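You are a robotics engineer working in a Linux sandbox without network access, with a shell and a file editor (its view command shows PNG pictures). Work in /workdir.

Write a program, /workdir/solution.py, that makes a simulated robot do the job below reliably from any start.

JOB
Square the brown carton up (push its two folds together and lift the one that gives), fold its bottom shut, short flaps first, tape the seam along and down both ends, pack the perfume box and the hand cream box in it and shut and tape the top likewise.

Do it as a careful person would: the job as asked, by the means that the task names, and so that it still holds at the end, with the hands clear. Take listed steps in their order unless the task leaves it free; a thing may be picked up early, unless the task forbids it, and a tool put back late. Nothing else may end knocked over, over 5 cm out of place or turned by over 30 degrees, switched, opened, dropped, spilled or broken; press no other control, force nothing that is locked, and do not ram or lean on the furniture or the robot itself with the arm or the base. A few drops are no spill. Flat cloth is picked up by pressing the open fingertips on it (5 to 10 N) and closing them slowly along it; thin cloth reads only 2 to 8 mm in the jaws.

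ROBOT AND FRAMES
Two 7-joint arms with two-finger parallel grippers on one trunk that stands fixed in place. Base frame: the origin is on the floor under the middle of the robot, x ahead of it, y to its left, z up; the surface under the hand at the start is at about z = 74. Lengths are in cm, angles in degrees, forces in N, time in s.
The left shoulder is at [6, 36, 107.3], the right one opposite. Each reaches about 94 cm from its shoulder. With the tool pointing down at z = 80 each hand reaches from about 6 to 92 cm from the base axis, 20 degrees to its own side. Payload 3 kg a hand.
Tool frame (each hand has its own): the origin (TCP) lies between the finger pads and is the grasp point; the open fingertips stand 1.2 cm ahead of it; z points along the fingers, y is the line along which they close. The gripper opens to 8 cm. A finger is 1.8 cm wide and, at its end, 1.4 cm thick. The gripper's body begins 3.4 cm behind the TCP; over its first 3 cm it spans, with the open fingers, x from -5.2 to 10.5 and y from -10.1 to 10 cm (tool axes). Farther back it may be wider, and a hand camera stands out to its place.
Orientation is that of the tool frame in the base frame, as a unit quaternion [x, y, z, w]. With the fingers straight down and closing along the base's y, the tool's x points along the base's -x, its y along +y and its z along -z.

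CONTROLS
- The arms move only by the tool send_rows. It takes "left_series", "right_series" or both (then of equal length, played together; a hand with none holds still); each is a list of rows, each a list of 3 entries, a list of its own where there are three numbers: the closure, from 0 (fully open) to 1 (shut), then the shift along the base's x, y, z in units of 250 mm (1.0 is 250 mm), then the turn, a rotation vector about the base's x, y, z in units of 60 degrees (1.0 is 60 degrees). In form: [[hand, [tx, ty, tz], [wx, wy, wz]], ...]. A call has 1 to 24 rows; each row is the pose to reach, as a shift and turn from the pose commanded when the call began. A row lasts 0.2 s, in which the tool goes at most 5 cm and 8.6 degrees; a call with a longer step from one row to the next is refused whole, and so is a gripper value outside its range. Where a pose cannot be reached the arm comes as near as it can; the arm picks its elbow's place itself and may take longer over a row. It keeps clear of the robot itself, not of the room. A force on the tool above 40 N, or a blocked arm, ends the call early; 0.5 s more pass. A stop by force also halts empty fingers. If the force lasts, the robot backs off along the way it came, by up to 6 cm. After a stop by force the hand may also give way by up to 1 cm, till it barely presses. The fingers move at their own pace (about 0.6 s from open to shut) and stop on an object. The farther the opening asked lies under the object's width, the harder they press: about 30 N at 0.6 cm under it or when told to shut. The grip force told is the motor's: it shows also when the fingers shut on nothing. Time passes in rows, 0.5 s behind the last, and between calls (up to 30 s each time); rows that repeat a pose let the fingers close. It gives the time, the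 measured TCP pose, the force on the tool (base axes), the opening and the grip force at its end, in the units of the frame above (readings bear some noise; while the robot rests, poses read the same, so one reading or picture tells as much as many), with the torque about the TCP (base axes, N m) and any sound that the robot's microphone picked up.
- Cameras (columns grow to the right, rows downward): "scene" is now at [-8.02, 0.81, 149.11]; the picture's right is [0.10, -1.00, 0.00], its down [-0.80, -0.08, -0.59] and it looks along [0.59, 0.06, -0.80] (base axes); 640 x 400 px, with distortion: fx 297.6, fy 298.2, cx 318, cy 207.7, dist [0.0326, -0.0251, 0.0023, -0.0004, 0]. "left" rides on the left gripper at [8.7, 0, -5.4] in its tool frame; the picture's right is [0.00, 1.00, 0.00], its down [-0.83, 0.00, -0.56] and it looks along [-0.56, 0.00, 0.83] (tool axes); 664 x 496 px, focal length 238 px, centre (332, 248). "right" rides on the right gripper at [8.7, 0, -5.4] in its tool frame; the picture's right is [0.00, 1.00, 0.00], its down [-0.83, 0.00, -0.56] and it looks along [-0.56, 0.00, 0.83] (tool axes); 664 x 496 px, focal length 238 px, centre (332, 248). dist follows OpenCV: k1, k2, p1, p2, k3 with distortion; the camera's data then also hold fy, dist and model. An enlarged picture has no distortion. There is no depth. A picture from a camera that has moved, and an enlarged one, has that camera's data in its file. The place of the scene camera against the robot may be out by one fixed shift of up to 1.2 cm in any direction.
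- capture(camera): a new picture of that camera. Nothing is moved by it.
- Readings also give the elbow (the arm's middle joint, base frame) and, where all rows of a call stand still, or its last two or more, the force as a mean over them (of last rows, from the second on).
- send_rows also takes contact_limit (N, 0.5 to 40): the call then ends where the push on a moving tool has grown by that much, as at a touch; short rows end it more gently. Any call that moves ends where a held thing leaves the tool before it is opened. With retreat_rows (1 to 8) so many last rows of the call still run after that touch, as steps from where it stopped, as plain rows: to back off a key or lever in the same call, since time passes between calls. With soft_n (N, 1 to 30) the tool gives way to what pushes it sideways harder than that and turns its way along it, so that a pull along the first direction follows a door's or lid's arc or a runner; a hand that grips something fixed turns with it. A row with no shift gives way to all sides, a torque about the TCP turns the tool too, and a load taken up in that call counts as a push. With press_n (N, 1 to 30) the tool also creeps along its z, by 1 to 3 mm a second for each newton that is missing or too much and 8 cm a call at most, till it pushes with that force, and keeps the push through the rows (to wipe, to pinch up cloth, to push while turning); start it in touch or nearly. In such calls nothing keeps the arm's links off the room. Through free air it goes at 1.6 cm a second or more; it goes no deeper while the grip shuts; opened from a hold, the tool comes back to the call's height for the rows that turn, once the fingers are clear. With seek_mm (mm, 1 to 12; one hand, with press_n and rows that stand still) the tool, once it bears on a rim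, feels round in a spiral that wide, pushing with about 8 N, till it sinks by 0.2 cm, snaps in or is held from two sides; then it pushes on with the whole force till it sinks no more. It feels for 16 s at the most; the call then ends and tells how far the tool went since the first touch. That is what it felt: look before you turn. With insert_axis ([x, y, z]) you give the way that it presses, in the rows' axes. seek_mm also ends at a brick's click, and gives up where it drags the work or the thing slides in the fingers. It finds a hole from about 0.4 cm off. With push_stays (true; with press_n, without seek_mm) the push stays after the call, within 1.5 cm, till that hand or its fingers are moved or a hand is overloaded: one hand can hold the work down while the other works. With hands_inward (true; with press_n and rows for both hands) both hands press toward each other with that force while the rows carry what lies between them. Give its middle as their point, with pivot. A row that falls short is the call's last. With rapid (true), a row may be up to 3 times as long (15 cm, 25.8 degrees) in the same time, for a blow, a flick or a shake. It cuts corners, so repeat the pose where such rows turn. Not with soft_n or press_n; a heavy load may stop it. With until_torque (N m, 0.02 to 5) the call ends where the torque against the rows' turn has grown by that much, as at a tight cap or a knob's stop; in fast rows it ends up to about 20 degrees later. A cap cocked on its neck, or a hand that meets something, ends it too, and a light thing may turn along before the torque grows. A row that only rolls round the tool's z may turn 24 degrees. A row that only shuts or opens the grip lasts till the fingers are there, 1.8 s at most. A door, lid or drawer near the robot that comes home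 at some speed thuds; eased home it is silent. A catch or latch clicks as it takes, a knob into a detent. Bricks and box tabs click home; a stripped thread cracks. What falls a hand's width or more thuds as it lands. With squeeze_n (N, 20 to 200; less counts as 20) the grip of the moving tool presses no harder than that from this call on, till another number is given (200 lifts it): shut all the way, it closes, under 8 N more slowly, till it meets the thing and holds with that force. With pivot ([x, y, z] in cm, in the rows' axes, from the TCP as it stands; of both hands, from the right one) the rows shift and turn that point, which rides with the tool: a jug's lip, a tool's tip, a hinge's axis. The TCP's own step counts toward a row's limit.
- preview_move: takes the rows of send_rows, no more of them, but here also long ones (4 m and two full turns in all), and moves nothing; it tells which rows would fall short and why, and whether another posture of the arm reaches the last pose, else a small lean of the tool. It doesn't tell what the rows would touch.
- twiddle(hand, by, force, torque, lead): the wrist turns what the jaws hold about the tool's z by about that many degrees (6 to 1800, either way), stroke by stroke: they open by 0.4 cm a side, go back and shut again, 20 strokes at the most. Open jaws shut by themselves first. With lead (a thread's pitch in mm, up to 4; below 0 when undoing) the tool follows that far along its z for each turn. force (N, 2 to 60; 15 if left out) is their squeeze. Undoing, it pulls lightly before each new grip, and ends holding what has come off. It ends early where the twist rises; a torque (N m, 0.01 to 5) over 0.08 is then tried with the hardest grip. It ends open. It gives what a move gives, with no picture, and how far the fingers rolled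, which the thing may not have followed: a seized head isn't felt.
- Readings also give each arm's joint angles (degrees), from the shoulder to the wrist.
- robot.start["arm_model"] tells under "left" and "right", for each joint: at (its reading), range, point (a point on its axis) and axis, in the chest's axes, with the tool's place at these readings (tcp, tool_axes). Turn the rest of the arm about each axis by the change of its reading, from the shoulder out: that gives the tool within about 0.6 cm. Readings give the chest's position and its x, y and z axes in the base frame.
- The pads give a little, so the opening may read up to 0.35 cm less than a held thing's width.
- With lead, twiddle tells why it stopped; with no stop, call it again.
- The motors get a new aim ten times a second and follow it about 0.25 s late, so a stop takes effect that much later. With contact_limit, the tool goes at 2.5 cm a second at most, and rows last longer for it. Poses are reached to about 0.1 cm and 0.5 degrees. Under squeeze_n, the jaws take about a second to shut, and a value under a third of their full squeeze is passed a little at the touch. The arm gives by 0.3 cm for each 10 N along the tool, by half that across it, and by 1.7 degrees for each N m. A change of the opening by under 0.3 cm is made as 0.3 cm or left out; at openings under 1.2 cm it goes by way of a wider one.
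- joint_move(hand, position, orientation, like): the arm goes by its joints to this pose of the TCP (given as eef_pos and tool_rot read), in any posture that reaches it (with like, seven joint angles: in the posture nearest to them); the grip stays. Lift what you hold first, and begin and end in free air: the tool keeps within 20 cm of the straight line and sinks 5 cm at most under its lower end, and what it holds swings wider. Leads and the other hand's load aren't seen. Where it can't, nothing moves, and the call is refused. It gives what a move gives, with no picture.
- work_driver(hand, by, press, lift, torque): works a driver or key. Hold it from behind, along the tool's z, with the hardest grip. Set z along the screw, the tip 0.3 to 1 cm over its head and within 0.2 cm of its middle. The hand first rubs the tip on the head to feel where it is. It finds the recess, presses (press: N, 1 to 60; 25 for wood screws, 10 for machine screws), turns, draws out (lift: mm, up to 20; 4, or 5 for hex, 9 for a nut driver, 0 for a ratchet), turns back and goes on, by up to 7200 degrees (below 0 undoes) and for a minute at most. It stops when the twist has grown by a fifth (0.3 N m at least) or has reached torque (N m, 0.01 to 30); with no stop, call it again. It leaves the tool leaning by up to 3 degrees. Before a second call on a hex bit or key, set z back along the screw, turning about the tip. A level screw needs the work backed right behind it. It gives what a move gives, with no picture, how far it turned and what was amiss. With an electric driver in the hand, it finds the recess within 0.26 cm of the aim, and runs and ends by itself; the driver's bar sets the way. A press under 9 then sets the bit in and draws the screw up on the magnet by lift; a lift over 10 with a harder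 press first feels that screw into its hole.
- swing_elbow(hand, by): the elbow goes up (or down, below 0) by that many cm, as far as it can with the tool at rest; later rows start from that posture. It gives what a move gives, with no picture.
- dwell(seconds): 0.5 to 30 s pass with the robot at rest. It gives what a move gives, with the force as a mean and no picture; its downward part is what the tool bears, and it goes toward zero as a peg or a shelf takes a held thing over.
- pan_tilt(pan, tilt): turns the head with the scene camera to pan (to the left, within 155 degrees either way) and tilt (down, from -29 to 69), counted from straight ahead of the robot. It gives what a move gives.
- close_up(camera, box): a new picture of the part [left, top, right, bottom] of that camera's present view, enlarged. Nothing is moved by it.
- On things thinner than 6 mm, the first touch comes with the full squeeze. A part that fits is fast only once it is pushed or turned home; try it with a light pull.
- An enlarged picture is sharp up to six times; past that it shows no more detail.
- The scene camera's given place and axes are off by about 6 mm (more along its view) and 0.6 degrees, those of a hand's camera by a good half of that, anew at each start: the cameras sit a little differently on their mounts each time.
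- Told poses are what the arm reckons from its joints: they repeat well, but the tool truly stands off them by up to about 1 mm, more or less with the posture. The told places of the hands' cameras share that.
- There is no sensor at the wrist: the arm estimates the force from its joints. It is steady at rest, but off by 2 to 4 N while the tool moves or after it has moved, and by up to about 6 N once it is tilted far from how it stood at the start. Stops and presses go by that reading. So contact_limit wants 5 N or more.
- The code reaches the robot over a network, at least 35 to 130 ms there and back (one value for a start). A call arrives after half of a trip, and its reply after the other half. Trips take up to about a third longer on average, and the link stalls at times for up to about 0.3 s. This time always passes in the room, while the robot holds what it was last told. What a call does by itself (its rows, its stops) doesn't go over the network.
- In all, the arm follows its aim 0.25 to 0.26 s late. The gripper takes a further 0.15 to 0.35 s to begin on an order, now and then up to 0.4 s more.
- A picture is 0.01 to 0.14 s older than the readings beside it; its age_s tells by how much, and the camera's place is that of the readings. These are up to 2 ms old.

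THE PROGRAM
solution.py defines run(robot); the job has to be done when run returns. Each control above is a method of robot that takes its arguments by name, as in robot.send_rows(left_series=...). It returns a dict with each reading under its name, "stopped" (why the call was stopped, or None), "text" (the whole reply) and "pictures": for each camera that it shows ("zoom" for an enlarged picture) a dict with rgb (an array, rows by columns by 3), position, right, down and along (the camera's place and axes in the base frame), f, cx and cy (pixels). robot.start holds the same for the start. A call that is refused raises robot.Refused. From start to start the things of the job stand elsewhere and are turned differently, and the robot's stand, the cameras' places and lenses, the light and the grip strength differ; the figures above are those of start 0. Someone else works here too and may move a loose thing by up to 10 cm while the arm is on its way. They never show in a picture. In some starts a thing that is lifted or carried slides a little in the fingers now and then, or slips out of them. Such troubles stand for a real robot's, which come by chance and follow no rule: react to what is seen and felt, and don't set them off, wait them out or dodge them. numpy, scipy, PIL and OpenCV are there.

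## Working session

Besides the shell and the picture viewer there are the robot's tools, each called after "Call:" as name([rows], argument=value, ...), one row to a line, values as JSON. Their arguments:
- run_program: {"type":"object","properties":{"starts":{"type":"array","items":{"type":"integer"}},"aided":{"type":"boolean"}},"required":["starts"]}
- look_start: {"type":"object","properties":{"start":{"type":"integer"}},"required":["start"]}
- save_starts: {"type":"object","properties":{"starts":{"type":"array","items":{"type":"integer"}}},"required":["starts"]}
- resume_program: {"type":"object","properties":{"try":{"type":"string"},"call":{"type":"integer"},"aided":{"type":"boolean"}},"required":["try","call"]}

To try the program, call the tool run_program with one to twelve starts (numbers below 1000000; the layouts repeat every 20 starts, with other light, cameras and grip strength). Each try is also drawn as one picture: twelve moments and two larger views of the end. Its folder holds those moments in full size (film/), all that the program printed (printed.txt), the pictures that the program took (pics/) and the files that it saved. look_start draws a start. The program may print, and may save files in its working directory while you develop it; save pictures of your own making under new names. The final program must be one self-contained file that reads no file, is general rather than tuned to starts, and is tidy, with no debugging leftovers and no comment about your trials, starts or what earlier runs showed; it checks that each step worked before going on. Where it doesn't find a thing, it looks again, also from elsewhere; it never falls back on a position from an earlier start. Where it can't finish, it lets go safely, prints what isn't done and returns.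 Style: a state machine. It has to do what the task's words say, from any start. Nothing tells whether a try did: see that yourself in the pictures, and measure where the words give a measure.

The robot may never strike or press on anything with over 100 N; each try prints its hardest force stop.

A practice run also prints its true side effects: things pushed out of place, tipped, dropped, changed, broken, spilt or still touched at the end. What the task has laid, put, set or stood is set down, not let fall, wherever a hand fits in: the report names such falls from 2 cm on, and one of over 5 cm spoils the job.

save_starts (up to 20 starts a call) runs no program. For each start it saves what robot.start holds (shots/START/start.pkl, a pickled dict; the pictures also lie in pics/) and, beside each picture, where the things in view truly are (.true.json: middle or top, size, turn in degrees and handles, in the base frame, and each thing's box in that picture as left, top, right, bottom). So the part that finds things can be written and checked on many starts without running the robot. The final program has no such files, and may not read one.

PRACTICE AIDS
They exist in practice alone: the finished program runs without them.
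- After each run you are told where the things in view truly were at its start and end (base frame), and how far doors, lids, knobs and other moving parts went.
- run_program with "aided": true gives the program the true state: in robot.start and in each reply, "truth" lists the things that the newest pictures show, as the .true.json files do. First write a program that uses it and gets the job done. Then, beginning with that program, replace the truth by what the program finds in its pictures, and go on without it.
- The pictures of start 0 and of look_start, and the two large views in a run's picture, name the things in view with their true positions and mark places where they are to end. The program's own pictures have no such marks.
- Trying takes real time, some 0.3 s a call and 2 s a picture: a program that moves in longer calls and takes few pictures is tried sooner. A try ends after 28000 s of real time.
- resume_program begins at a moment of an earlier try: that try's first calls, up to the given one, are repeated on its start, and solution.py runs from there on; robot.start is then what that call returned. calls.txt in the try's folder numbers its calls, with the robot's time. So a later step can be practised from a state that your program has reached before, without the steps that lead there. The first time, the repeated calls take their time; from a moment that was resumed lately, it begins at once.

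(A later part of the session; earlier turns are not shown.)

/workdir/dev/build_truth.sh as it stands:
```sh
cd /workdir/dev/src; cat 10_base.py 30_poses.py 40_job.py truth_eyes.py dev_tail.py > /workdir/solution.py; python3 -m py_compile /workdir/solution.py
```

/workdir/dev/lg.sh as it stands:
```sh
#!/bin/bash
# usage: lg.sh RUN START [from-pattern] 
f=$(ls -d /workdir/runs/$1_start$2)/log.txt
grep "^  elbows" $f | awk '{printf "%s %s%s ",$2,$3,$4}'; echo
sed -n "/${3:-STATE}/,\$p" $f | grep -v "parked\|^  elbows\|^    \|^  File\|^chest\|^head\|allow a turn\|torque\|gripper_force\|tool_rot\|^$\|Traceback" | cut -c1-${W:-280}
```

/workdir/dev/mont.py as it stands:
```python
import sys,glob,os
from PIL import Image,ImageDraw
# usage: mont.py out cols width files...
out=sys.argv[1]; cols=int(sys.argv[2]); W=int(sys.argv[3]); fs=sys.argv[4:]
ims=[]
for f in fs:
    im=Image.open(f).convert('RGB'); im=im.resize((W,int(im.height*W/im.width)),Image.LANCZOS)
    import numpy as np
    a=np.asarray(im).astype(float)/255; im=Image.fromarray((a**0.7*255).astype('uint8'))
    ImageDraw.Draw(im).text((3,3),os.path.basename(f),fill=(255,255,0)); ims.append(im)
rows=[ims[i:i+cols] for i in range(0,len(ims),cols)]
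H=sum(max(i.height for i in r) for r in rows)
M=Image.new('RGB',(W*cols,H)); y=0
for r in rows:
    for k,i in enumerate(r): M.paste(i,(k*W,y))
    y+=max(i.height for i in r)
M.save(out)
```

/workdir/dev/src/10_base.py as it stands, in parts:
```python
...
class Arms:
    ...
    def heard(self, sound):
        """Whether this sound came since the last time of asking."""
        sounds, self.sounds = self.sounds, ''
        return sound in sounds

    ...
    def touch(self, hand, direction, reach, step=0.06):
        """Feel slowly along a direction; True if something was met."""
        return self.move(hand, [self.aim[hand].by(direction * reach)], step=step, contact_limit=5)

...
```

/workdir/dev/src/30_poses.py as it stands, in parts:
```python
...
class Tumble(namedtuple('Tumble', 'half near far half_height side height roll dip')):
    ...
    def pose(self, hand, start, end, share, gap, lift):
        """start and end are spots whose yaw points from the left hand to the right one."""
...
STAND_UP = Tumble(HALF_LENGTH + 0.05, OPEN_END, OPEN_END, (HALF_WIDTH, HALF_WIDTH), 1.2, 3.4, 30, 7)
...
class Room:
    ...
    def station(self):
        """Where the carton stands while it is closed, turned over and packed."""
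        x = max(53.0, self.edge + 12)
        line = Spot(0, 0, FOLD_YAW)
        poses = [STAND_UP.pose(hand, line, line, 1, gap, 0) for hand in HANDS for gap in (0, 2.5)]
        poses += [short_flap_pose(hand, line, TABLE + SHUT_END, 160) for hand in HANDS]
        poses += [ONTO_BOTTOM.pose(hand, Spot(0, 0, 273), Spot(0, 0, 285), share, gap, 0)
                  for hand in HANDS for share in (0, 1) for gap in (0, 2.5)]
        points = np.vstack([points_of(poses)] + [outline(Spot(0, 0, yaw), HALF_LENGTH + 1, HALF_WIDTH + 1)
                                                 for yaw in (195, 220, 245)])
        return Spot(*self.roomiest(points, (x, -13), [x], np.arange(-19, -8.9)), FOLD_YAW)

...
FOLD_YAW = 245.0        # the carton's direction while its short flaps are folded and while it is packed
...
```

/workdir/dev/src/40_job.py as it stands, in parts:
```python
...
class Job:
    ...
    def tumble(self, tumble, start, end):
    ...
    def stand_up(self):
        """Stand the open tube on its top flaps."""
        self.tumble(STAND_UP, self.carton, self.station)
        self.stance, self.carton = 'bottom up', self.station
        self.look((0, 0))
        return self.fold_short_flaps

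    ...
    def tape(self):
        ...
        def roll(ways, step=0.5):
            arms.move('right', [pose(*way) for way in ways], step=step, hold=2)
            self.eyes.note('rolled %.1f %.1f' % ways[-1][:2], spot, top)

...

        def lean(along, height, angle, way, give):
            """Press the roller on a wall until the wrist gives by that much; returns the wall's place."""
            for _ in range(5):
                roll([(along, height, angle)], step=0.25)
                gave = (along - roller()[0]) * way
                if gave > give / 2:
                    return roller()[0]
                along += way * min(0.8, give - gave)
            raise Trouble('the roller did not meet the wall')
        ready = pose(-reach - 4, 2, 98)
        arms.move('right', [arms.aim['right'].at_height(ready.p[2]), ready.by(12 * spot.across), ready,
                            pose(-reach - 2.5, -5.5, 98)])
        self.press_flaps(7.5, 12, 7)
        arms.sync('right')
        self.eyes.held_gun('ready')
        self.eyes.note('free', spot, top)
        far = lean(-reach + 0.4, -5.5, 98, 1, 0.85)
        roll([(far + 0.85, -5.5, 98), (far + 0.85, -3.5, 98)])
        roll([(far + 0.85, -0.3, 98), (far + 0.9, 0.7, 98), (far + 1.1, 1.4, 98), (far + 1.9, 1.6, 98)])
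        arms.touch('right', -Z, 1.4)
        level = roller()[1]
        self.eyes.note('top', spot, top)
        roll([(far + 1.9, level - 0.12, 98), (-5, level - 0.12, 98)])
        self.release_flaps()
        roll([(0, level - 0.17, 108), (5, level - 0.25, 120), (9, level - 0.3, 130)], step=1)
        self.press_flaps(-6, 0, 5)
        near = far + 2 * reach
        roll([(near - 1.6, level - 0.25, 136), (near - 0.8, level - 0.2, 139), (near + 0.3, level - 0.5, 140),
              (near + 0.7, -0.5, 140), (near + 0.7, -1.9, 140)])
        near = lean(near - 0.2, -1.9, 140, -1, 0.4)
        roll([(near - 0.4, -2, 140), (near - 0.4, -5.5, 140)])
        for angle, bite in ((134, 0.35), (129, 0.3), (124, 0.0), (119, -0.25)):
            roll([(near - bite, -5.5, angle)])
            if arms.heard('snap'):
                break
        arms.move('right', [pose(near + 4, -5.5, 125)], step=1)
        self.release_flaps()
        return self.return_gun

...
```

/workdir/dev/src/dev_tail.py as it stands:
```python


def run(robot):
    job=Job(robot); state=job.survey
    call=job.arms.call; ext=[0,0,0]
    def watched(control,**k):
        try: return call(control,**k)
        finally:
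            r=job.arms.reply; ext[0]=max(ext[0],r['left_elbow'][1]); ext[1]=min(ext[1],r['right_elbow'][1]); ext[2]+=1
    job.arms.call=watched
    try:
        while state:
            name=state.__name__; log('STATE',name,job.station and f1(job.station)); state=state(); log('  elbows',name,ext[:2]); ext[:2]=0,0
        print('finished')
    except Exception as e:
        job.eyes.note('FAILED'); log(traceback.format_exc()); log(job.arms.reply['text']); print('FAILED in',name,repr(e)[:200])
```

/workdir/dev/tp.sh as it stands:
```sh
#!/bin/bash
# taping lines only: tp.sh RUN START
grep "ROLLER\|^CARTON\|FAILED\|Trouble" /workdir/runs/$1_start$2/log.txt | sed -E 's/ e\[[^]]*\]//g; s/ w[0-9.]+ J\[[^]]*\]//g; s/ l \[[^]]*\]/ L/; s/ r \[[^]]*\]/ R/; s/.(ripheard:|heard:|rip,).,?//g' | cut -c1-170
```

Call:
run_program(starts=[1,4,14], aided=true)

```text
start 1: the program ran to its end; ended at 89 s after 40 calls; force stops 0; side effects: none; picture: runs/058_start1/film.png
truly, at the start (base frame, cm): brown carton middle [70.1, -10.1, 74.2], turned -70.0 degrees; perfume box middle [77.6, 17.5, 76.4], turned 36.0 degrees; brown carton inside top [66.1, -11.5, 81.8], turned -70.0 degrees; hand cream box middle [70.1, 26.9, 76.2], turned 41.0 degrees; brown carton back bottom flap middle [67.0, -27.1, 75.1], turned to 0.0 degrees (shut 90.0, open 0.0); brown carton back wall middle [75.1, -24.2, 75.1], turned to 178.0 degrees (shut 90.0, open 0.0); brown carton front bottom flap middle [62.0, -13.0, 74.2], turned to 0.0 degrees (shut 90.0, open 0.0); brown carton left bottom flap middle [61.1, -9.6, 74.8], turned to 0.0 degrees (shut 90.0, open 0.0); brown carton left wall middle [68.9, -6.8, 74.8], turned to 2.0 degrees (shut 90.0, open 0.0); wooden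 tray middle [73.9, 22.2, 74.6], turned 129.0 degrees; red tape gun middle [72.1, -49.7, 76.9], turned -13.0 degrees; brown carton back top flap middle [83.2, -21.3, 75.1], turned to 0.0 degrees (shut 90.0, open 0.0); brown carton front top flap middle [78.2, -7.2, 74.2], turned to 0.0 degrees (shut 90.0, open 0.0); brown carton left top flap middle [76.7, -4.0, 74.8], turned to 0.0 degrees (shut 90.0, open 0.0)
truly, at the end (base frame, cm): brown carton middle [55.6, -10.7, 86.4], turned -115.0 degrees; perfume box middle [77.6, 17.5, 76.4], turned 36.0 degrees; brown carton inside top [62.6, -13.9, 90.6], turned -115.0 degrees; hand cream box middle [70.1, 26.9, 76.2], turned 41.0 degrees; brown carton left bottom flap middle [67.2, -3.9, 94.6], turned to 0.0 degrees (shut 90.0, open 0.0); brown carton right bottom flap middle [57.8, -24.2, 94.6], turned to -0.1 degrees (shut 90.0, open 0.0); brown carton left wall middle [67.2, -3.9, 86.4], turned to 88.8 degrees (shut 90.0, open 0.0); brown carton right wall middle [57.9, -24.2, 86.4], turned to 88.8 degrees (shut 90.0, open 0.0); brown carton back bottom flap middle [69.4, -17.4, 95.0], turned to 0.5 degrees (shut 90.0, open 0.0); brown carton left top flap middle [67.2, -3.9, 78.2], turned to 0.0 degrees (shut 90.0, open 0.0); brown carton right top flap middle [57.8, -24.2, 78.2], turned to 0.0 degrees (shut 90.0, open 0.0); brown carton back wall middle [69.4, -17.4, 86.4], turned to 91.2 degrees (shut 90.0, open 0.0); brown carton front bottom flap middle [55.6, -10.7, 95.0], turned to 0.0 degrees (shut 90.0, open 0.0); brown carton back top flap middle [69.4, -17.4, 77.8], turned to 0.0 degrees (shut 90.0, open 0.0); brown carton front top flap middle [55.7, -10.8, 77.8], turned to 1.4 degrees (shut 90.0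, open 0.0); wooden tray middle [73.9, 22.2, 74.6], turned 129.0 degrees
truly, parts that move: brown carton back bottom flap turns from 90 (shut) to 0 (open) degrees: 0 at the start, 0 to 0.5 on the way, 0.5 at the end; brown carton back wall turns from 90 (shut) to 0 (open) degrees: 178 at the start, 45 to 178 on the way, 91.2 at the end; brown carton front bottom flap turns from 90 (shut) to 0 (open) degrees: 0 at the start, 0 to 0.1 on the way, 0 at the end; brown carton left bottom flap turns from 90 (shut) to 0 (open) degrees: 0 at the start, 0 to 0 on the way, 0 at the end; brown carton left wall turns from 90 (shut) to 0 (open) degrees: 2 at the start, 2 to 135 on the way, 88.8 at the end; brown carton back top flap turns from 90 (shut) to 0 (open) degrees: 0 at the start, 0 to 0 on the way, 0 at the end; brown carton front top flap turns from 90 (shut) to 0 (open) degrees: 0 at the start, 0 to 1.5 on the way, 1.4 at the end; brown carton left top flap turns from 90 (shut) to 0 (open) degrees: 0 at the start, 0 to 0 on the way, 0 at the end
FAILED in stand_up Trouble('the left hand did not reach its pose')

start 4: the program ran to its end; ended at 253 s after 115 calls; force stops 0; side effects: parcel back bottom is still touched; parcel front bottom is still touched; parcel gun is still touched; picture: runs/058_start4/film.png
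truly, at the start (base frame, cm): brown carton middle [58.4, -10.5, 74.2], turned 43.0 degrees; perfume box middle [55.7, 18.7, 76.4], turned -45.0 degrees; brown carton inside top [61.3, -13.6, 81.8], turned 43.0 degrees; hand cream box middle [63.8, 27.5, 76.2], turned -40.0 degrees; brown carton left bottom flap middle [61.4, -18.9, 74.8], turned to 0.0 degrees (shut 90.0, open 0.0); brown carton left wall middle [55.8, -12.9, 74.8], turned to 2.0 degrees (shut 90.0, open 0.0); brown carton front bottom flap middle [64.3, -16.8, 74.2], turned to 0.0 degrees (shut 90.0, open 0.0); wooden tray middle [59.8, 23.1, 74.6], turned 47.0 degrees; red tape gun middle [60.7, -45.3, 76.9], turned -4.0 degrees; brown carton left top flap middle [50.2, -6.8, 74.8], turned to 0.0 degrees (shut 90.0, open 0.0); brown carton front top flap middle [52.5, -4.2, 74.2], turned to 0.0 degrees (shut 90.0, open 0.0); brown carton back top flap middle [63.5, 6.0, 75.1], turned to 0.0 degrees (shut 90.0, open 0.0); brown carton back bottom flap middle [75.3, -6.7, 75.1], turned to 0.0 degrees (shut 90.0, open 0.0); brown carton back wall middle [69.4, -0.3, 75.1], turned to 178.0 degrees (shut 90.0, open 0.0)
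truly, at the end (base frame, cm): brown carton middle [49.4, -6.4, 86.4], turned -155.0 degrees; perfume box middle [55.7, 18.7, 76.4], turned -45.0 degrees; brown carton inside top [52.7, -13.4, 90.6], turned -155.0 degrees; hand cream box middle [63.8, 27.5, 76.2], turned -40.0 degrees; brown carton left bottom flap middle [59.7, -10.2, 90.6], turned to 93.9 degrees (shut 90.0, open 0.0); red tape gun middle [35.5, -21.9, 102.1], turned 28.0 degrees; brown carton back bottom flap middle [54.9, -16.6, 91.2], turned to 90.4 degrees (shut 90.0, open 0.0); brown carton front bottom flap middle [51.1, -9.9, 91.2], turned to 90.4 degrees (shut 90.0, open 0.0); brown carton left wall middle [63.1, -8.5, 86.4], turned to 92.1 degrees (shut 90.0, open 0.0); brown carton back wall middle [56.5, -20.1, 86.4], turned to 87.9 degrees (shut 90.0, open 0.0); brown carton right bottom flap middle [46.2, -16.3, 90.6], turned to 93.6 degrees (shut 90.0, open 0.0); brown carton left top flap middle [63.1, -8.5, 78.2], turned to 0.0 degrees (shut 90.0, open 0.0); brown carton back top flap middle [56.4, -20.0, 77.8], turned to 2.1 degrees (shut 90.0, open 0.0); brown carton front top flap middle [49.4, -6.4, 77.8], turned to -0.7 degrees (shut 90.0, open 0.0); brown carton right wall middle [42.8, -18.0, 86.4], turned to 92.1 degrees (shut 90.0, open 0.0); brown carton right top flap middle [42.8, -18.0, 78.2], turned to 0.0 degrees (shut 90.0, open 0.0)
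truly, parts that move: brown carton left bottom flap turns from 90 (shut) to 0 (open) degrees: 0 at the start, 0 to 156.7 on the way, 93.9 at the end; brown carton left wall turns from 90 (shut) to 0 (open) degrees: 2 at the start, 2 to 135 on the way, 92.1 at the end; brown carton front bottom flap turns from 90 (shut) to 0 (open) degrees: 0 at the start, 0 to 90.4 on the way, 90.4 at the end; brown carton left top flap turns from 90 (shut) to 0 (open) degrees: 0 at the start, 0 to 0 on the way, 0 at the end; brown carton front top flap turns from 90 (shut) to 0 (open) degrees: 0 at the start, -0.8 to 0.6 on the way, -0.7 at the end; brown carton back top flap turns from 90 (shut) to 0 (open) degrees: 0 at the start, 0 to 2.2 on the way, 2.1 at the end; brown carton back bottom flap turns from 90 (shut) to 0 (open) degrees: 0 at the start, 0 to 90.4 on the way, 90.4 at the end; brown carton back wall turns from 90 (shut) to 0 (open) degrees: 178 at the start, 45 to 178 on the way, 87.9 at the end
FAILED in tape Trouble('the roller did not meet the wall')

start 14: the program ran to its end; ended at 563 s after 243 calls; force stops 0; side effects: none; picture: runs/058_start14/film.png
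truly, at the start (base frame, cm): brown carton middle [52.1, -13.4, 74.2], turned -84.0 degrees; perfume box middle [64.6, 18.6, 76.4], turned 124.0 degrees; brown carton inside top [48.0, -13.9, 81.8], turned -84.0 degrees; hand cream box middle [55.0, 11.4, 76.2], turned 129.0 degrees; wooden tray middle [59.8, 15.0, 74.6], turned -143.0 degrees; red tape gun middle [52.8, -47.2, 76.9], turned 16.0 degrees; brown carton back wall middle [53.8, -28.3, 75.1], turned to 178.0 degrees (shut 90.0, open 0.0); brown carton back top flap middle [62.4, -27.4, 75.1], turned to 0.0 degrees (shut 90.0, open 0.0); brown carton back bottom flap middle [45.3, -29.3, 75.1], turned to 0.0 degrees (shut 90.0, open 0.0); brown carton front top flap middle [60.7, -12.5, 74.2], turned to 0.0 degrees (shut 90.0, open 0.0); brown carton front bottom flap middle [43.6, -14.4, 74.2], turned to 0.0 degrees (shut 90.0, open 0.0); brown carton left wall middle [51.7, -10.0, 74.8], turned to 2.0 degrees (shut 90.0, open 0.0); brown carton left top flap middle [59.9, -9.0, 74.8], turned to 0.0 degrees (shut 90.0, open 0.0); brown carton left bottom flap middle [43.6, -10.9, 74.8], turned to 0.0 degrees (shut 90.0, open 0.0); carton leaflet middle [90.8, -23.7, 87.3], turned -85.0 degrees
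truly, at the end (base frame, cm): brown carton middle [49.6, -7.2, 79.0], turned 26.0 degrees; red tape gun middle [53.2, -46.9, 76.9], turned 16.0 degrees; brown carton left top flap middle [46.5, -17.3, 83.2], turned to 92.8 degrees (shut 90.0, open 0.0); brown carton back top flap middle [54.9, -17.5, 83.8], turned to 90.5 degrees (shut 90.0, open 0.0); brown carton left wall middle [43.1, -19.0, 79.0], turned to 89.2 degrees (shut 90.0, open 0.0); brown carton back wall middle [56.6, -20.9, 79.0], turned to 90.8 degrees (shut 90.0, open 0.0); wooden tray middle [59.8, 15.0, 74.6], turned -143.0 degrees; brown carton front top flap middle [51.3, -10.6, 83.8], turned to 90.5 degrees (shut 90.0, open 0.0)
truly, parts that move: brown carton back wall turns from 90 (shut) to 0 (open) degrees: 178 at the start, 47.1 to 178 on the way, 90.8 at the end; brown carton back top flap turns from 90 (shut) to 0 (open) degrees: 0 at the start, -95.6 to 90.5 on the way, 90.5 at the end; brown carton back bottom flap turns from 90 (shut) to 0 (open) degrees: 0 at the start, 0 to 90.6 on the way, 90.1 at the end; brown carton front top flap turns from 90 (shut) to 0 (open) degrees: 0 at the start, -93.6 to 90.5 on the way, 90.5 at the end; brown carton front bottom flap turns from 90 (shut) to 0 (open) degrees: 0 at the start, 0 to 90.5 on the way, 90.1 at the end; brown carton left wall turns from 90 (shut) to 0 (open) degrees: 2 at the start, 2 to 132.9 on the way, 89.2 at the end; brown carton left top flap turns from 90 (shut) to 0 (open) degrees: 0 at the start, 0 to 154.6 on the way, 92.8 at the end; brown carton left bottom flap turns from 90 (shut) to 0 (open) degrees: 0 at the start, 0 to 155 on the way, 90 at the end
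finished
```

```bash
cd /workdir && dev/tp.sh 058 4 | tail -n +5 | cut -c1-150;  dev/tp.sh 058 14 | grep ROLLER | cut -c1-150; grep -h heldgun runs/058_start4/log.txt runs/058_start14/log.txt; dev/lg.sh 058 1 "STATE stand_up" | grep -v "^left_\|^right_\|^time"; python3 dev/mont.py dev/a.png 3 500 $(ls runs/058_start14/pics/*left.png | tail -n 9 | sed -n '2p;9p') $(ls runs/058_start14/pics/*zoom.png | tail -1) $(ls runs/058_start4/pics/*right.png | tail -3)
```

```text
   t=206 free L F[1.9 -0.3 17.3] | R F[-0.3 5.2 -2.9] | ROLLER -15.03 -0.00 -5.47 Ft -2.1 set()
   t=210 rolled -12.2 -5.5 L F[1.7 -0.4 19.0] | R F[2.5 6.1 -1.8] | ROLLER -12.41 -0.01 -5.48 Ft -5.0 set()
   t=211 rolled -11.6 -5.5 L F[1.6 -0.5 19.1] | R F[4.2 7.5 -3.9] | ROLLER -11.99 -0.09 -5.54 Ft -7.1 set()
   t=213 rolled -11.1 -5.5 L F[1.6 -0.6 19.0] | R F[3.6 7.3 -1.6] | ROLLER -11.65 -0.08 -5.49 Ft -6.5 set()
   t=215 rolled -10.8 -3.5 L F[1.7 -0.5 19.0] | R F[3.1 7.5 -2.8] | ROLLER -11.27 -0.08 -3.54 Ft -6.2 {'rip',}
   t=218 rolled -9.7 1.6 L F[1.8 -0.5 18.9] | R F[0.8 5.8 -2.6] | ROLLER -9.70 -0.05 1.58 Ft -3.4 {'rip',}
   t=221 top L F[2.1 -0.6 18.7] | R F[0.5 6.1 0.7] | ROLLER -9.73 -0.07 1.29 Ft -3.2 {'rip',}
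   t=224 rolled -5.0 1.2 L F[2.2 -0.8 18.6] | R F[1.0 6.0 5.8] | ROLLER -5.13 0.04 1.30 Ft -3.6 {'rip',}
   t=233 rolled 9.0 1.0 L F[1.8 1.2 1.5] | R F[0.8 5.7 2.0] | ROLLER 8.76 0.11 1.17 Ft -3.3 {'rip',}
   t=246 rolled 14.2 -1.9 L F[1.2 2.9 17.4] | R F[1.8 6.3 -2.8] | ROLLER 14.17 0.01 -1.88 Ft -4.5 {'rip',}
   t=248 rolled 13.3 -1.9 L F[1.2 2.9 17.4] | R F[0.5 4.0 -2.6] | ROLLER 13.23 0.09 -1.88 Ft -2.3 {'rip',}
   t=249 rolled 12.8 -1.9 L F[1.3 2.8 17.3] | R F[0.4 6.0 -1.9] | ROLLER 12.83 0.06 -1.92 Ft -3.0 {'rip',}
   t=251 rolled 12.4 -1.9 L F[1.4 2.7 17.3] | R F[-0.9 4.3 -2.4] | ROLLER 12.62 0.03 -1.99 Ft -1.1 {'rip',}
   t=252 rolled 12.2 -1.9 L F[1.6 2.6 17.2] | R F[-2.5 4.4 -0.8] | ROLLER 12.36 0.05 -1.95 Ft 0.2 {'rip',}
   t=253 rolled 12.0 -1.9 L F[1.5 2.8 17.3] | R F[-2.0 2.5 -1.9] | ROLLER 12.15 0.00 -2.00 Ft 0.6 {'rip',}
   t=253 FAILED L F[1.5 2.8 17.3] | R F[-2.0 2.5 -1.9]
    raise Trouble('the roller did not meet the wall')
<run_path>.Trouble: the roller did not meet the wall
   t=183 free L F[-1.6 0.1 15.7] | R F[-0.8 0.3 -3.9] | ROLLER -14.91 -0.13 -5.46 Ft 0.6 set()
   t=186 rolled -12.2 -5.5 L F[-2.2 -0.0 18.5] | R F[0.6 0.7 -4.3] | ROLLER -12.22 0.04 -5.52 Ft -0.9 set()
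   t=188 rolled -11.4 -5.5 L F[-2.3 -0.1 18.6] | R F[4.4 2.9 -4.3] | ROLLER -12.04 0.05 -5.49 Ft -5.2 set()
   t=190 rolled -11.2 -3.5 L F[-2.3 -0.2 18.5] | R F[4.6 3.0 -5.2] | ROLLER -11.89 0.06 -3.56 Ft -5.5 {'rip'}
   t=194 rolled -10.1 1.6 L F[-2.0 -0.3 18.4] | R F[0.3 1.5 -5.1] | ROLLER -10.17 0.08 1.62 Ft -1.0 {'rip'}
   t=196 top L F[-1.9 -0.4 18.4] | R F[0.2 1.5 -1.8] | ROLLER -10.19 0.03 1.37 Ft -0.8 {'rip'}
   t=199 rolled -5.0 1.3 L F[-1.8 -0.4 18.1] | R F[1.0 1.5 2.7] | ROLLER -5.15 -0.08 1.37 Ft -1.5 {'rip'}
   t=209 rolled 9.0 1.1 L F[1.3 -0.5 -1.6] | R F[0.5 1.5 1.1] | ROLLER 8.83 -0.04 1.24 Ft -1.0 {'rip'}
   t=221 rolled 13.8 -1.9 L F[-0.2 1.5 18.0] | R F[0.5 0.6 -3.3] | ROLLER 13.81 -0.09 -1.92 Ft -0.7 {'rip'}
   t=223 rolled 12.9 -1.9 L F[0.3 1.2 17.8] | R F[-5.0 -1.4 -3.2] | ROLLER 13.19 -0.07 -2.06 Ft 5.1 {'rip'}
   t=226 rolled 12.8 -5.5 L F[0.2 1.3 17.8] | R F[-4.5 -0.9 -2.9] | ROLLER 13.10 -0.00 -5.67 Ft 4.5 {'rip'}
   t=227 rolled 12.8 -5.5 L F[0.2 1.3 17.9] | R F[-4.2 -0.8 -5.4] | ROLLER 13.09 -0.02 -5.61 Ft 4.1 {'rip'}
   t=229 rolled 12.9 -5.5 L F[0.4 1.3 17.8] | R F[-5.0 -0.7 -3.6] | ROLLER 13.21 -0.06 -5.60 Ft 4.8 {'snap'}
   t=484 free L F[-2.3 0.4 15.5] | R F[0.2 1.1 -3.9] | ROLLER -15.01 0.07 -5.53 Ft -0.6 set()
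   t=488 rolled -12.2 -5.5 L F[-3.4 1.6 18.5] | R F[3.7 2.8 -4.8] | ROLLER -12.51 -0.01 -5.47 Ft -4.5 set()
   t=489 rolled -11.7 -5.5 L F[-3.4 1.7 18.5] | R F[5.6 3.3 -5.6] | ROLLER -12.31 0.02 -5.40 Ft -6.5 {'rip'}
   t=491 rolled -11.5 -3.5 L F[-3.4 1.6 18.6] | R F[5.4 3.2 -5.7] | ROLLER -12.12 -0.06 -3.40 Ft -6.2 {'snap,','rip'}
   t=495 rolled -10.4 1.6 L F[-3.1 1.4 18.4] | R F[0.4 1.5 -4.4] | ROLLER -10.41 -0.04 1.62 Ft -1.0 {'snap,','rip'}
   t=498 top L F[-3.0 1.4 18.3] | R F[0.0 0.9 -1.0] | ROLLER -10.37 -0.08 1.28 Ft -0.4 {'snap,','rip'}
   t=501 rolled -5.0 1.2 L F[-2.8 1.2 18.1] | R F[2.7 1.4 2.2] | ROLLER -5.08 -0.08 1.26 Ft -3.1 {'snap,','rip'}
   t=510 rolled 9.0 1.0 L F[1.2 -0.0 0.4] | R F[0.7 -0.3 1.6] | ROLLER 8.84 0.12 1.12 Ft -0.5 {'snap,','rip'}
   t=523 rolled 13.5 -1.9 L F[-4.9 5.1 17.4] | R F[0.7 -0.4 -2.3] | ROLLER 13.47 0.03 -1.89 Ft -0.5 {'snap,','rip'}
   t=525 rolled 12.6 -1.9 L F[-4.0 4.4 16.9] | R F[-2.9 -1.6 -2.8] | ROLLER 12.88 0.00 -2.05 Ft 3.3 {'snap,','rip'}
   t=527 rolled 12.5 -5.5 L F[-2.8 3.1 18.1] | R F[-4.6 -1.0 -2.6] | ROLLER 12.81 0.01 -5.67 Ft 4.6 {'snap,','rip'}
   t=529 rolled 12.5 -5.5 L F[-2.8 3.0 18.1] | R F[-3.3 -1.6 -4.4] | ROLLER 12.82 0.02 -5.69 Ft 3.7 {'snap,','rip'}
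heldgun gripped 20.5 ('[-3.8 1.6 -0.0]', -4.0, 0)
heldgun raised 21.2 ('[-3.8 1.7 0.2]', 115.0, 92)
heldgun ready 21.5 ('[-3.8 1.7 0.1]', 37.0, 91)
heldgun gripped 34.8 ('[-3.9 1.7 -0.0]', 16.0, 0)
heldgun raised 35.0 ('[-3.9 1.7 -0.1]', -88.0, 89)
heldgun ready 34.9 ('[-4.0 1.7 -0.1]', 21.0, 89)
heldgun back 34.8 ('[-4.0 1.7 -0.1]', -54.0, 89)
heldgun gripped 34.8 ('[-3.9 1.7 -0.0]', 16.0, 0)
heldgun raised 35.1 ('[-3.9 1.7 -0.1]', -86.0, 90)
heldgun ready 35.3 ('[-3.9 1.7 -0.1]', 22.0, 90)
heldgun back 35.5 ('[-4.0 1.6 -0.1]', -40.0, 90)
survey [35.4,-35.72] place_flat [25.5,-33.31] place_flat [0,0] square [34.89,-37.2] 
STATE stand_up [62.5 -14.0 245.0]
   t=78 beside l [60.3 -5.4 84.7] e[0.0 0.0 0.1] F[0.2 0.9 1.5] w3.00 J[11,46,14,106,105,65,-5] | r [60.2 -35.5 84.7] e[-0.0 0.1 0.0] F[-2.5 -0.3 2.4] w3.00 J[-14,44,-8,109,75,97,-5]
   t=80 pinched l [60.3 -7.9 84.5] e[0.1 0.3 -0.1] F[-0.7 5.9 -0.7] w3.00 J[13,47,15,104,107,62,-5] | r [60.4 -33.2 84.7] e[0.1 -0.4 0.0] F[-1.7 -6.7 2.7] w3.00 J[-13,42,-6,111,77,94,-5]
   t=85 turned l [70.3 -3.6 88.6] e[0.1 0.4 0.2] F[2.3 7.3 -0.6] w3.00 J[15,79,1,39,78,102,119] | r [59.8 -26.7 88.3] e[-0.0 -0.4 -0.1] F[-6.5 -6.8 0.1] w3.00 J[-7,31,-4,128,97,86,82]
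   t=89 FAILED l [71.2 -0.8 94.3] e[0.0 0.0 0.0] F[-1.8 -0.2 0.8] w3.00 J[18,71,-12,47,89,108,119] | r [58.0 -30.3 95.2] e[0.0 0.0 0.0] F[-3.9 -1.2 1.6] w3.00 J[-10,19,-7,133,92,87,88]
<run_path>.Trouble: the left hand did not reach its pose
left hand out of reach, approached as far as the arm can: row 2 (row 2: joint 7 at its end (1 is at the shoulder); short by 1.3 cm and 0.0 degrees)
```

View /workdir/dev/a.png

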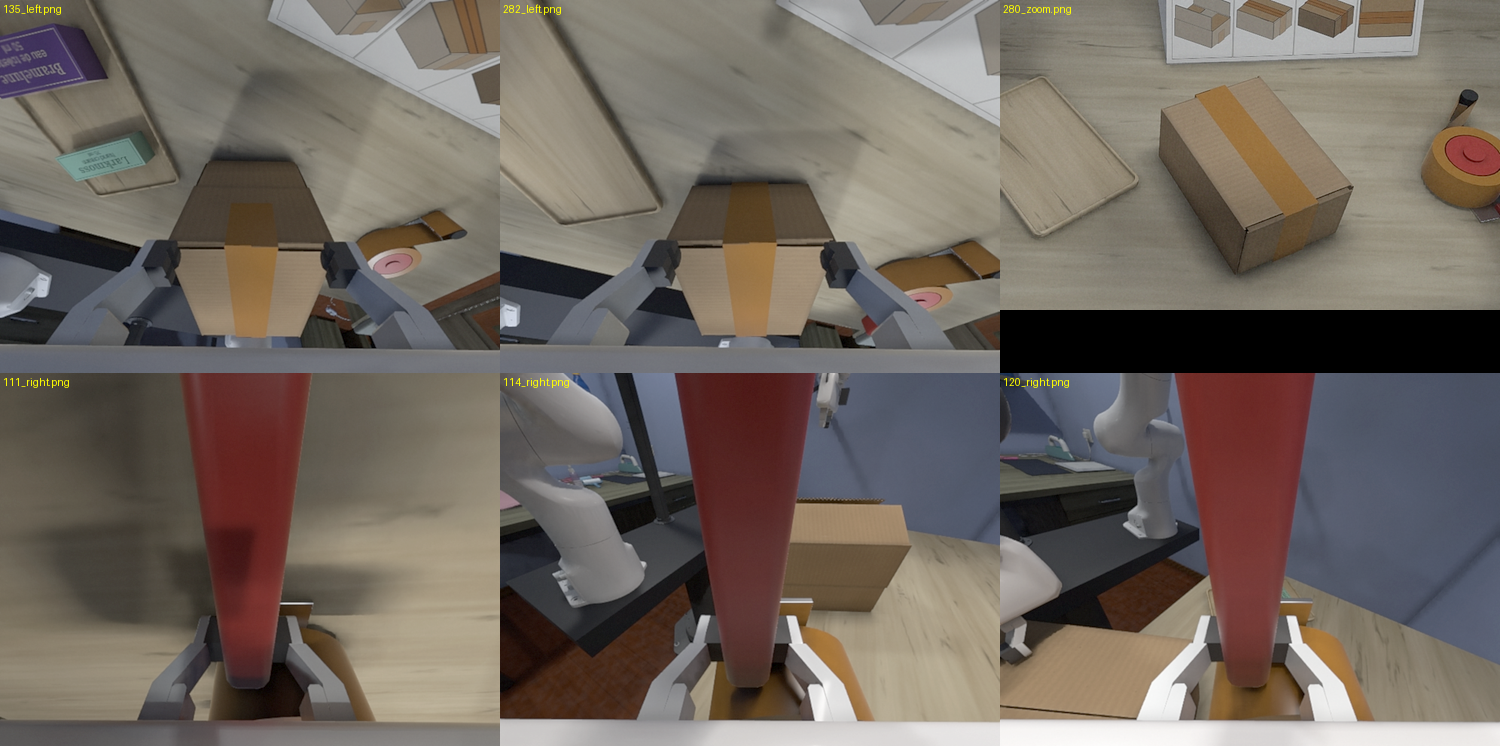

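```bash
cd /workdir
python3 - <<'E'
p='dev/src/40_job.py'; s=open(p).read()
a=s.index("\n        def lean(along"); b=s.index("        ready = pose(-reach - 4")
s=s[:a]+s[b:]
s=s.replace("""        far = lean(-reach + 0.4, -5.5, 98, 1, 0.85)
        roll([(far + 0.85, -5.5, 98), (far + 0.85, -3.5, 98)])
        roll([(far + 0.85, -0.3, 98), (far + 0.9, 0.7, 98), (far + 1.1, 1.4, 98), (far + 1.9, 1.6, 98)])
""","""        far, near = -reach, reach
        roll([(far + 1.2, -5.5, 98)], step=0.3)
        roll([(far + 1.2, -3.5, 98)])
        roll([(far + 1.2, -1.3, 98), (far + 0.9, 0.5, 98), (far + 1.1, 1.6, 98), (far + 1.9, 1.9, 98)])
""")
s=s.replace("arms.touch('right', -Z, 1.4)","arms.touch('right', -Z, 1.8)")
s=s.replace("        near = far + 2 * reach\n","")
s=s.replace("""(near + 0.3, level - 0.5, 140),
              (near + 0.7, -0.5, 140), (near + 0.7, -1.9, 140)])
        near = lean(near - 0.2, -1.9, 140, -1, 0.4)
        roll([(near - 0.4, -2, 140), (near - 0.4, -5.5, 140)])
        for angle, bite in ((134, 0.35), (129, 0.3), (124, 0.0), (119, -0.25)):
""","""(near + 0.6, level - 0.5, 140),
              (near + 1.1, -0.5, 140), (near + 1.1, -1.8, 140)])
        roll([(near - 0.5, -1.8, 140)], step=0.25)
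        arms.heard('snap')
        roll([(near - 0.5, -5.5, 140)])
        for angle, bite in ((134, 0.5), (129, 0.45), (124, 0.2), (119, -0.05)):
""")
s=s.replace("""        self.tumble(STAND_UP, self.carton, self.station)
        self.stance, self.carton = 'bottom up', self.station
""","""        goal = self.station._replace(yaw=float(np.interp(self.station.x, [53, 62], [FOLD_YAW, 262])))
        self.tumble(STAND_UP, self.carton, goal)
        self.stance, self.carton = 'bottom up', goal
""")
open(p,'w').write(s)
p='dev/src/30_poses.py'; s=open(p).read()
s=s.replace("x = max(53.0, self.edge + 12)","x = max(53.0, self.edge + 11)")
open(p,'w').write(s)
E
bash dev/build_truth.sh
```

```text
(no output)
```

Call:
run_program(starts=[1,4,15], aided=true)

```text
start 1: the program ran to its end; ended at 133 s after 55 calls; force stops 0; side effects: none; picture: runs/059_start1/film.png
truly, at the start (base frame, cm): brown carton middle [70.1, -10.1, 74.2], turned -70.0 degrees; perfume box middle [77.6, 17.5, 76.4], turned 36.0 degrees; brown carton inside top [66.1, -11.5, 81.8], turned -70.0 degrees; hand cream box middle [70.1, 26.9, 76.2], turned 41.0 degrees; brown carton back bottom flap middle [67.0, -27.1, 75.1], turned to 0.0 degrees (shut 90.0, open 0.0); brown carton back wall middle [75.1, -24.2, 75.1], turned to 178.0 degrees (shut 90.0, open 0.0); brown carton front bottom flap middle [62.0, -13.0, 74.2], turned to 0.0 degrees (shut 90.0, open 0.0); brown carton left bottom flap middle [61.1, -9.6, 74.8], turned to 0.0 degrees (shut 90.0, open 0.0); brown carton left wall middle [68.9, -6.8, 74.8], turned to 2.0 degrees (shut 90.0, open 0.0); wooden tray middle [73.9, 22.2, 74.6], turned 129.0 degrees; red tape gun middle [72.1, -49.7, 76.9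], turned -13.0 degrees; brown carton back top flap middle [83.2, -21.3, 75.1], turned to 0.0 degrees (shut 90.0, open 0.0); brown carton front top flap middle [78.2, -7.2, 74.2], turned to 0.0 degrees (shut 90.0, open 0.0); brown carton left top flap middle [76.7, -4.0, 74.8], turned to 0.0 degrees (shut 90.0, open 0.0)
truly, at the end (base frame, cm): brown carton middle [54.0, -12.8, 86.4], turned -100.0 degrees; perfume box middle [77.6, 17.5, 76.4], turned 36.0 degrees; hand cream box middle [70.1, 26.9, 76.2], turned 41.0 degrees; brown carton front bottom flap middle [54.0, -12.8, 95.0], turned to 0.0 degrees (shut 90.0, open 0.0); brown carton back bottom flap middle [69.1, -15.3, 95.0], turned to 0.5 degrees (shut 90.0, open 0.0); brown carton back wall middle [69.1, -15.3, 86.4], turned to 89.8 degrees (shut 90.0, open 0.0); brown carton right bottom flap middle [60.3, -21.3, 90.5], turned to 94.9 degrees (shut 90.0, open 0.0); brown carton left bottom flap middle [62.8, -6.8, 90.6], turned to 93.0 degrees (shut 90.0, open 0.0); brown carton right wall middle [59.7, -25.1, 86.4], turned to 90.2 degrees (shut 90.0, open 0.0); brown carton left wall middle [63.4, -3.0, 86.4], turned to 90.2 degrees (shut 90.0, open 0.0); brown carton front top flap middle [54.0, -12.8, 77.8], turned to 0.3 degrees (shut 90.0, open 0.0); brown carton back top flap middle [69.1, -15.3, 77.8], turned to 0.6 degrees (shut 90.0, open 0.0); brown carton right top flap middle [59.7, -25.1, 78.2], turned to -0.0 degrees (shut 90.0, open 0.0); brown carton left top flap middle [63.4, -3.0, 78.2], turned to 0.0 degrees (shut 90.0, open 0.0); carton leaflet middle [111.2, -17.1, 87.3], turned -81.0 degrees; red tape gun middle [72.1, -49.7, 76.9], turned -13.0 degrees
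truly, parts that move: brown carton back bottom flap turns from 90 (shut) to 0 (open) degrees: 0 at the start, 0 to 0.5 on the way, 0.5 at the end; brown carton back wall turns from 90 (shut) to 0 (open) degrees: 178 at the start, 45 to 178 on the way, 89.8 at the end; brown carton front bottom flap turns from 90 (shut) to 0 (open) degrees: 0 at the start, 0 to 0 on the way, 0 at the end; brown carton left bottom flap turns from 90 (shut) to 0 (open) degrees: 0 at the start, 0 to 155.1 on the way, 93 at the end; brown carton left wall turns from 90 (shut) to 0 (open) degrees: 2 at the start, 2 to 135 on the way, 90.2 at the end; brown carton back top flap turns from 90 (shut) to 0 (open) degrees: 0 at the start, 0 to 0.6 on the way, 0.6 at the end; brown carton front top flap turns from 90 (shut) to 0 (open) degrees: 0 at the start, 0 to 0.5 on the way, 0.3 at the end; brown carton left top flap turns from 90 (shut) to 0 (open) degrees: 0 at the start, 0 to 0 on the way, 0 at the end
FAILED in fold_long_flaps Trouble('the left hand did not reach its pose')

start 4: the program ran to its end; ended at 403 s after 180 calls; force stops 0; side effects: none; picture: runs/059_start4/film.png
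truly, at the start (base frame, cm): brown carton middle [58.4, -10.5, 74.2], turned 43.0 degrees; perfume box middle [55.7, 18.7, 76.4], turned -45.0 degrees; brown carton inside top [61.3, -13.6, 81.8], turned 43.0 degrees; hand cream box middle [63.8, 27.5, 76.2], turned -40.0 degrees; brown carton left bottom flap middle [61.4, -18.9, 74.8], turned to 0.0 degrees (shut 90.0, open 0.0); brown carton left wall middle [55.8, -12.9, 74.8], turned to 2.0 degrees (shut 90.0, open 0.0); brown carton front bottom flap middle [64.3, -16.8, 74.2], turned to 0.0 degrees (shut 90.0, open 0.0); wooden tray middle [59.8, 23.1, 74.6], turned 47.0 degrees; red tape gun middle [60.7, -45.3, 76.9], turned -4.0 degrees; brown carton left top flap middle [50.2, -6.8, 74.8], turned to 0.0 degrees (shut 90.0, open 0.0); brown carton front top flap middle [52.5, -4.2, 74.2], turned to 0.0 degrees (shut 90.0, open 0.0); brown carton back top flap middle [63.5, 6.0, 75.1], turned to 0.0 degrees (shut 90.0, open 0.0); brown carton back bottom flap middle [75.3, -6.7, 75.1], turned to 0.0 degrees (shut 90.0, open 0.0); brown carton back wall middle [69.4, -0.3, 75.1], turned to 178.0 degrees (shut 90.0, open 0.0)
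truly, at the end (base frame, cm): brown carton middle [46.1, -9.7, 79.0], turned 65.0 degrees; perfume box middle [53.0, -13.0, 76.3], turned 155.0 degrees; brown carton inside top [53.0, -12.9, 74.8], turned 65.0 degrees; hand cream box middle [63.8, 27.5, 76.2], turned -40.0 degrees; wooden tray middle [59.8, 23.1, 74.6], turned 47.0 degrees; brown carton left top flap middle [48.2, -23.3, 87.2], turned to 0.0 degrees (shut 90.0, open 0.0); brown carton right top flap middle [57.6, -3.1, 87.2], turned to -0.0 degrees (shut 90.0, open 0.0); brown carton right wall middle [57.7, -3.1, 79.0], turned to 92.2 degrees (shut 90.0, open 0.0); brown carton left wall middle [48.2, -23.3, 79.0], turned to 92.2 degrees (shut 90.0, open 0.0); red tape gun middle [61.0, -45.3, 76.9], turned -4.0 degrees; brown carton back top flap middle [62.4, -17.9, 86.3], turned to -49.5 degrees (shut 90.0, open 0.0); brown carton front top flap middle [43.4, -8.5, 86.3], turned to -49.7 degrees (shut 90.0, open 0.0); brown carton right bottom flap middle [55.9, -6.5, 74.7], turned to 91.7 degrees (shut 90.0, open 0.0); brown carton left bottom flap middle [49.9, -19.9, 74.6], turned to 90.3 degrees (shut 90.0, open 0.0)
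truly, parts that move: brown carton left bottom flap turns from 90 (shut) to 0 (open) degrees: 0 at the start, 0 to 154.8 on the way, 90.3 at the end; brown carton left wall turns from 90 (shut) to 0 (open) degrees: 2 at the start, 2 to 135 on the way, 92.2 at the end; brown carton front bottom flap turns from 90 (shut) to 0 (open) degrees: 0 at the start, -0.1 to 90.4 on the way, 90.3 at the end; brown carton left top flap turns from 90 (shut) to 0 (open) degrees: 0 at the start, 0 to 0 on the way, 0 at the end; brown carton front top flap turns from 90 (shut) to 0 (open) degrees: 0 at the start, -94.7 to 10.9 on the way, -49.7 at the end; brown carton back top flap turns from 90 (shut) to 0 (open) degrees: 0 at the start, -94.3 to 11.2 on the way, -49.5 at the end; brown carton back bottom flap turns from 90 (shut) to 0 (open) degrees: 0 at the start, 0 to 90.4 on the way, 90.3 at the end; brown carton back wall turns from 90 (shut) to 0 (open) degrees: 178 at the start, 45 to 178 on the way, 87.8 at the end
FAILED in pack Trouble('stopped in row 1 (left hand): the arm was blocked (forearm on something outside); the commanded pose is now the measured one')

start 15: the program ran to its end; ended at 582 s after 259 calls; force stops 0; side effects: none; picture: runs/059_start15/film.png
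truly, at the start (base frame, cm): brown carton middle [49.0, 0.1, 74.2], turned 3.0 degrees; perfume box middle [65.0, 25.0, 76.4], turned 89.0 degrees; brown carton inside top [49.2, -4.1, 81.8], turned 3.0 degrees; hand cream box middle [53.0, 24.7, 76.2], turned 93.0 degrees; brown carton front bottom flap middle [49.4, -8.6, 74.2], turned to 0.0 degrees (shut 90.0, open 0.0); brown carton left bottom flap middle [45.9, -8.3, 74.8], turned to 0.0 degrees (shut 90.0, open 0.0); brown carton back bottom flap middle [64.4, -7.9, 75.1], turned to 0.0 degrees (shut 90.0, open 0.0); brown carton left wall middle [45.5, -0.1, 74.8], turned to 2.0 degrees (shut 90.0, open 0.0); brown carton back wall middle [64.0, 0.8, 75.1], turned to 178.0 degrees (shut 90.0, open 0.0); brown carton front top flap middle [48.6, 8.7, 74.2], turned to 0.0 degrees (shut 90.0, open 0.0); brown carton left top flap middle [45.1, 8.1, 74.8], turned to 0.0 degrees (shut 90.0, open 0.0); brown carton back top flap middle [63.6, 9.4, 75.1], turned to 0.0 degrees (shut 90.0, open 0.0); wooden tray middle [59.0, 24.8, 74.6], turned -179.0 degrees; carton leaflet middle [85.7, -20.1, 87.3], turned -97.0 degrees; red tape gun middle [44.9, -42.4, 76.9], turned -11.0 degrees
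truly, at the end (base frame, cm): brown carton middle [49.8, -2.1, 79.0], turned 26.0 degrees; red tape gun middle [45.4, -42.4, 76.9], turned -12.0 degrees; wooden tray middle [59.0, 24.8, 74.6], turned -179.0 degrees; brown carton left top flap middle [46.5, -12.1, 83.2], turned to 93.7 degrees (shut 90.0, open 0.0); brown carton front top flap middle [51.4, -5.5, 83.8], turned to 90.5 degrees (shut 90.0, open 0.0); brown carton back top flap middle [55.0, -12.4, 83.8], turned to 90.5 degrees (shut 90.0, open 0.0); brown carton left wall middle [43.1, -13.8, 79.0], turned to 89.2 degrees (shut 90.0, open 0.0); brown carton back wall middle [56.6, -15.8, 79.0], turned to 90.8 degrees (shut 90.0, open 0.0)
truly, parts that move: brown carton front bottom flap turns from 90 (shut) to 0 (open) degrees: 0 at the start, 0 to 90.7 on the way, 90.2 at the end; brown carton left bottom flap turns from 90 (shut) to 0 (open) degrees: 0 at the start, 0 to 154.8 on the way, 89.9 at the end; brown carton back bottom flap turns from 90 (shut) to 0 (open) degrees: 0 at the start, 0 to 90.6 on the way, 90.2 at the end; brown carton left wall turns from 90 (shut) to 0 (open) degrees: 2 at the start, 2 to 134 on the way, 89.2 at the end; brown carton back wall turns from 90 (shut) to 0 (open) degrees: 178 at the start, 46 to 178 on the way, 90.8 at the end; brown carton front top flap turns from 90 (shut) to 0 (open) degrees: 0 at the start, -94.2 to 90.5 on the way, 90.5 at the end; brown carton left top flap turns from 90 (shut) to 0 (open) degrees: 0 at the start, 0 to 156.2 on the way, 93.7 at the end; brown carton back top flap turns from 90 (shut) to 0 (open) degrees: 0 at the start, -93.6 to 90.5 on the way, 90.5 at the end
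finished
```

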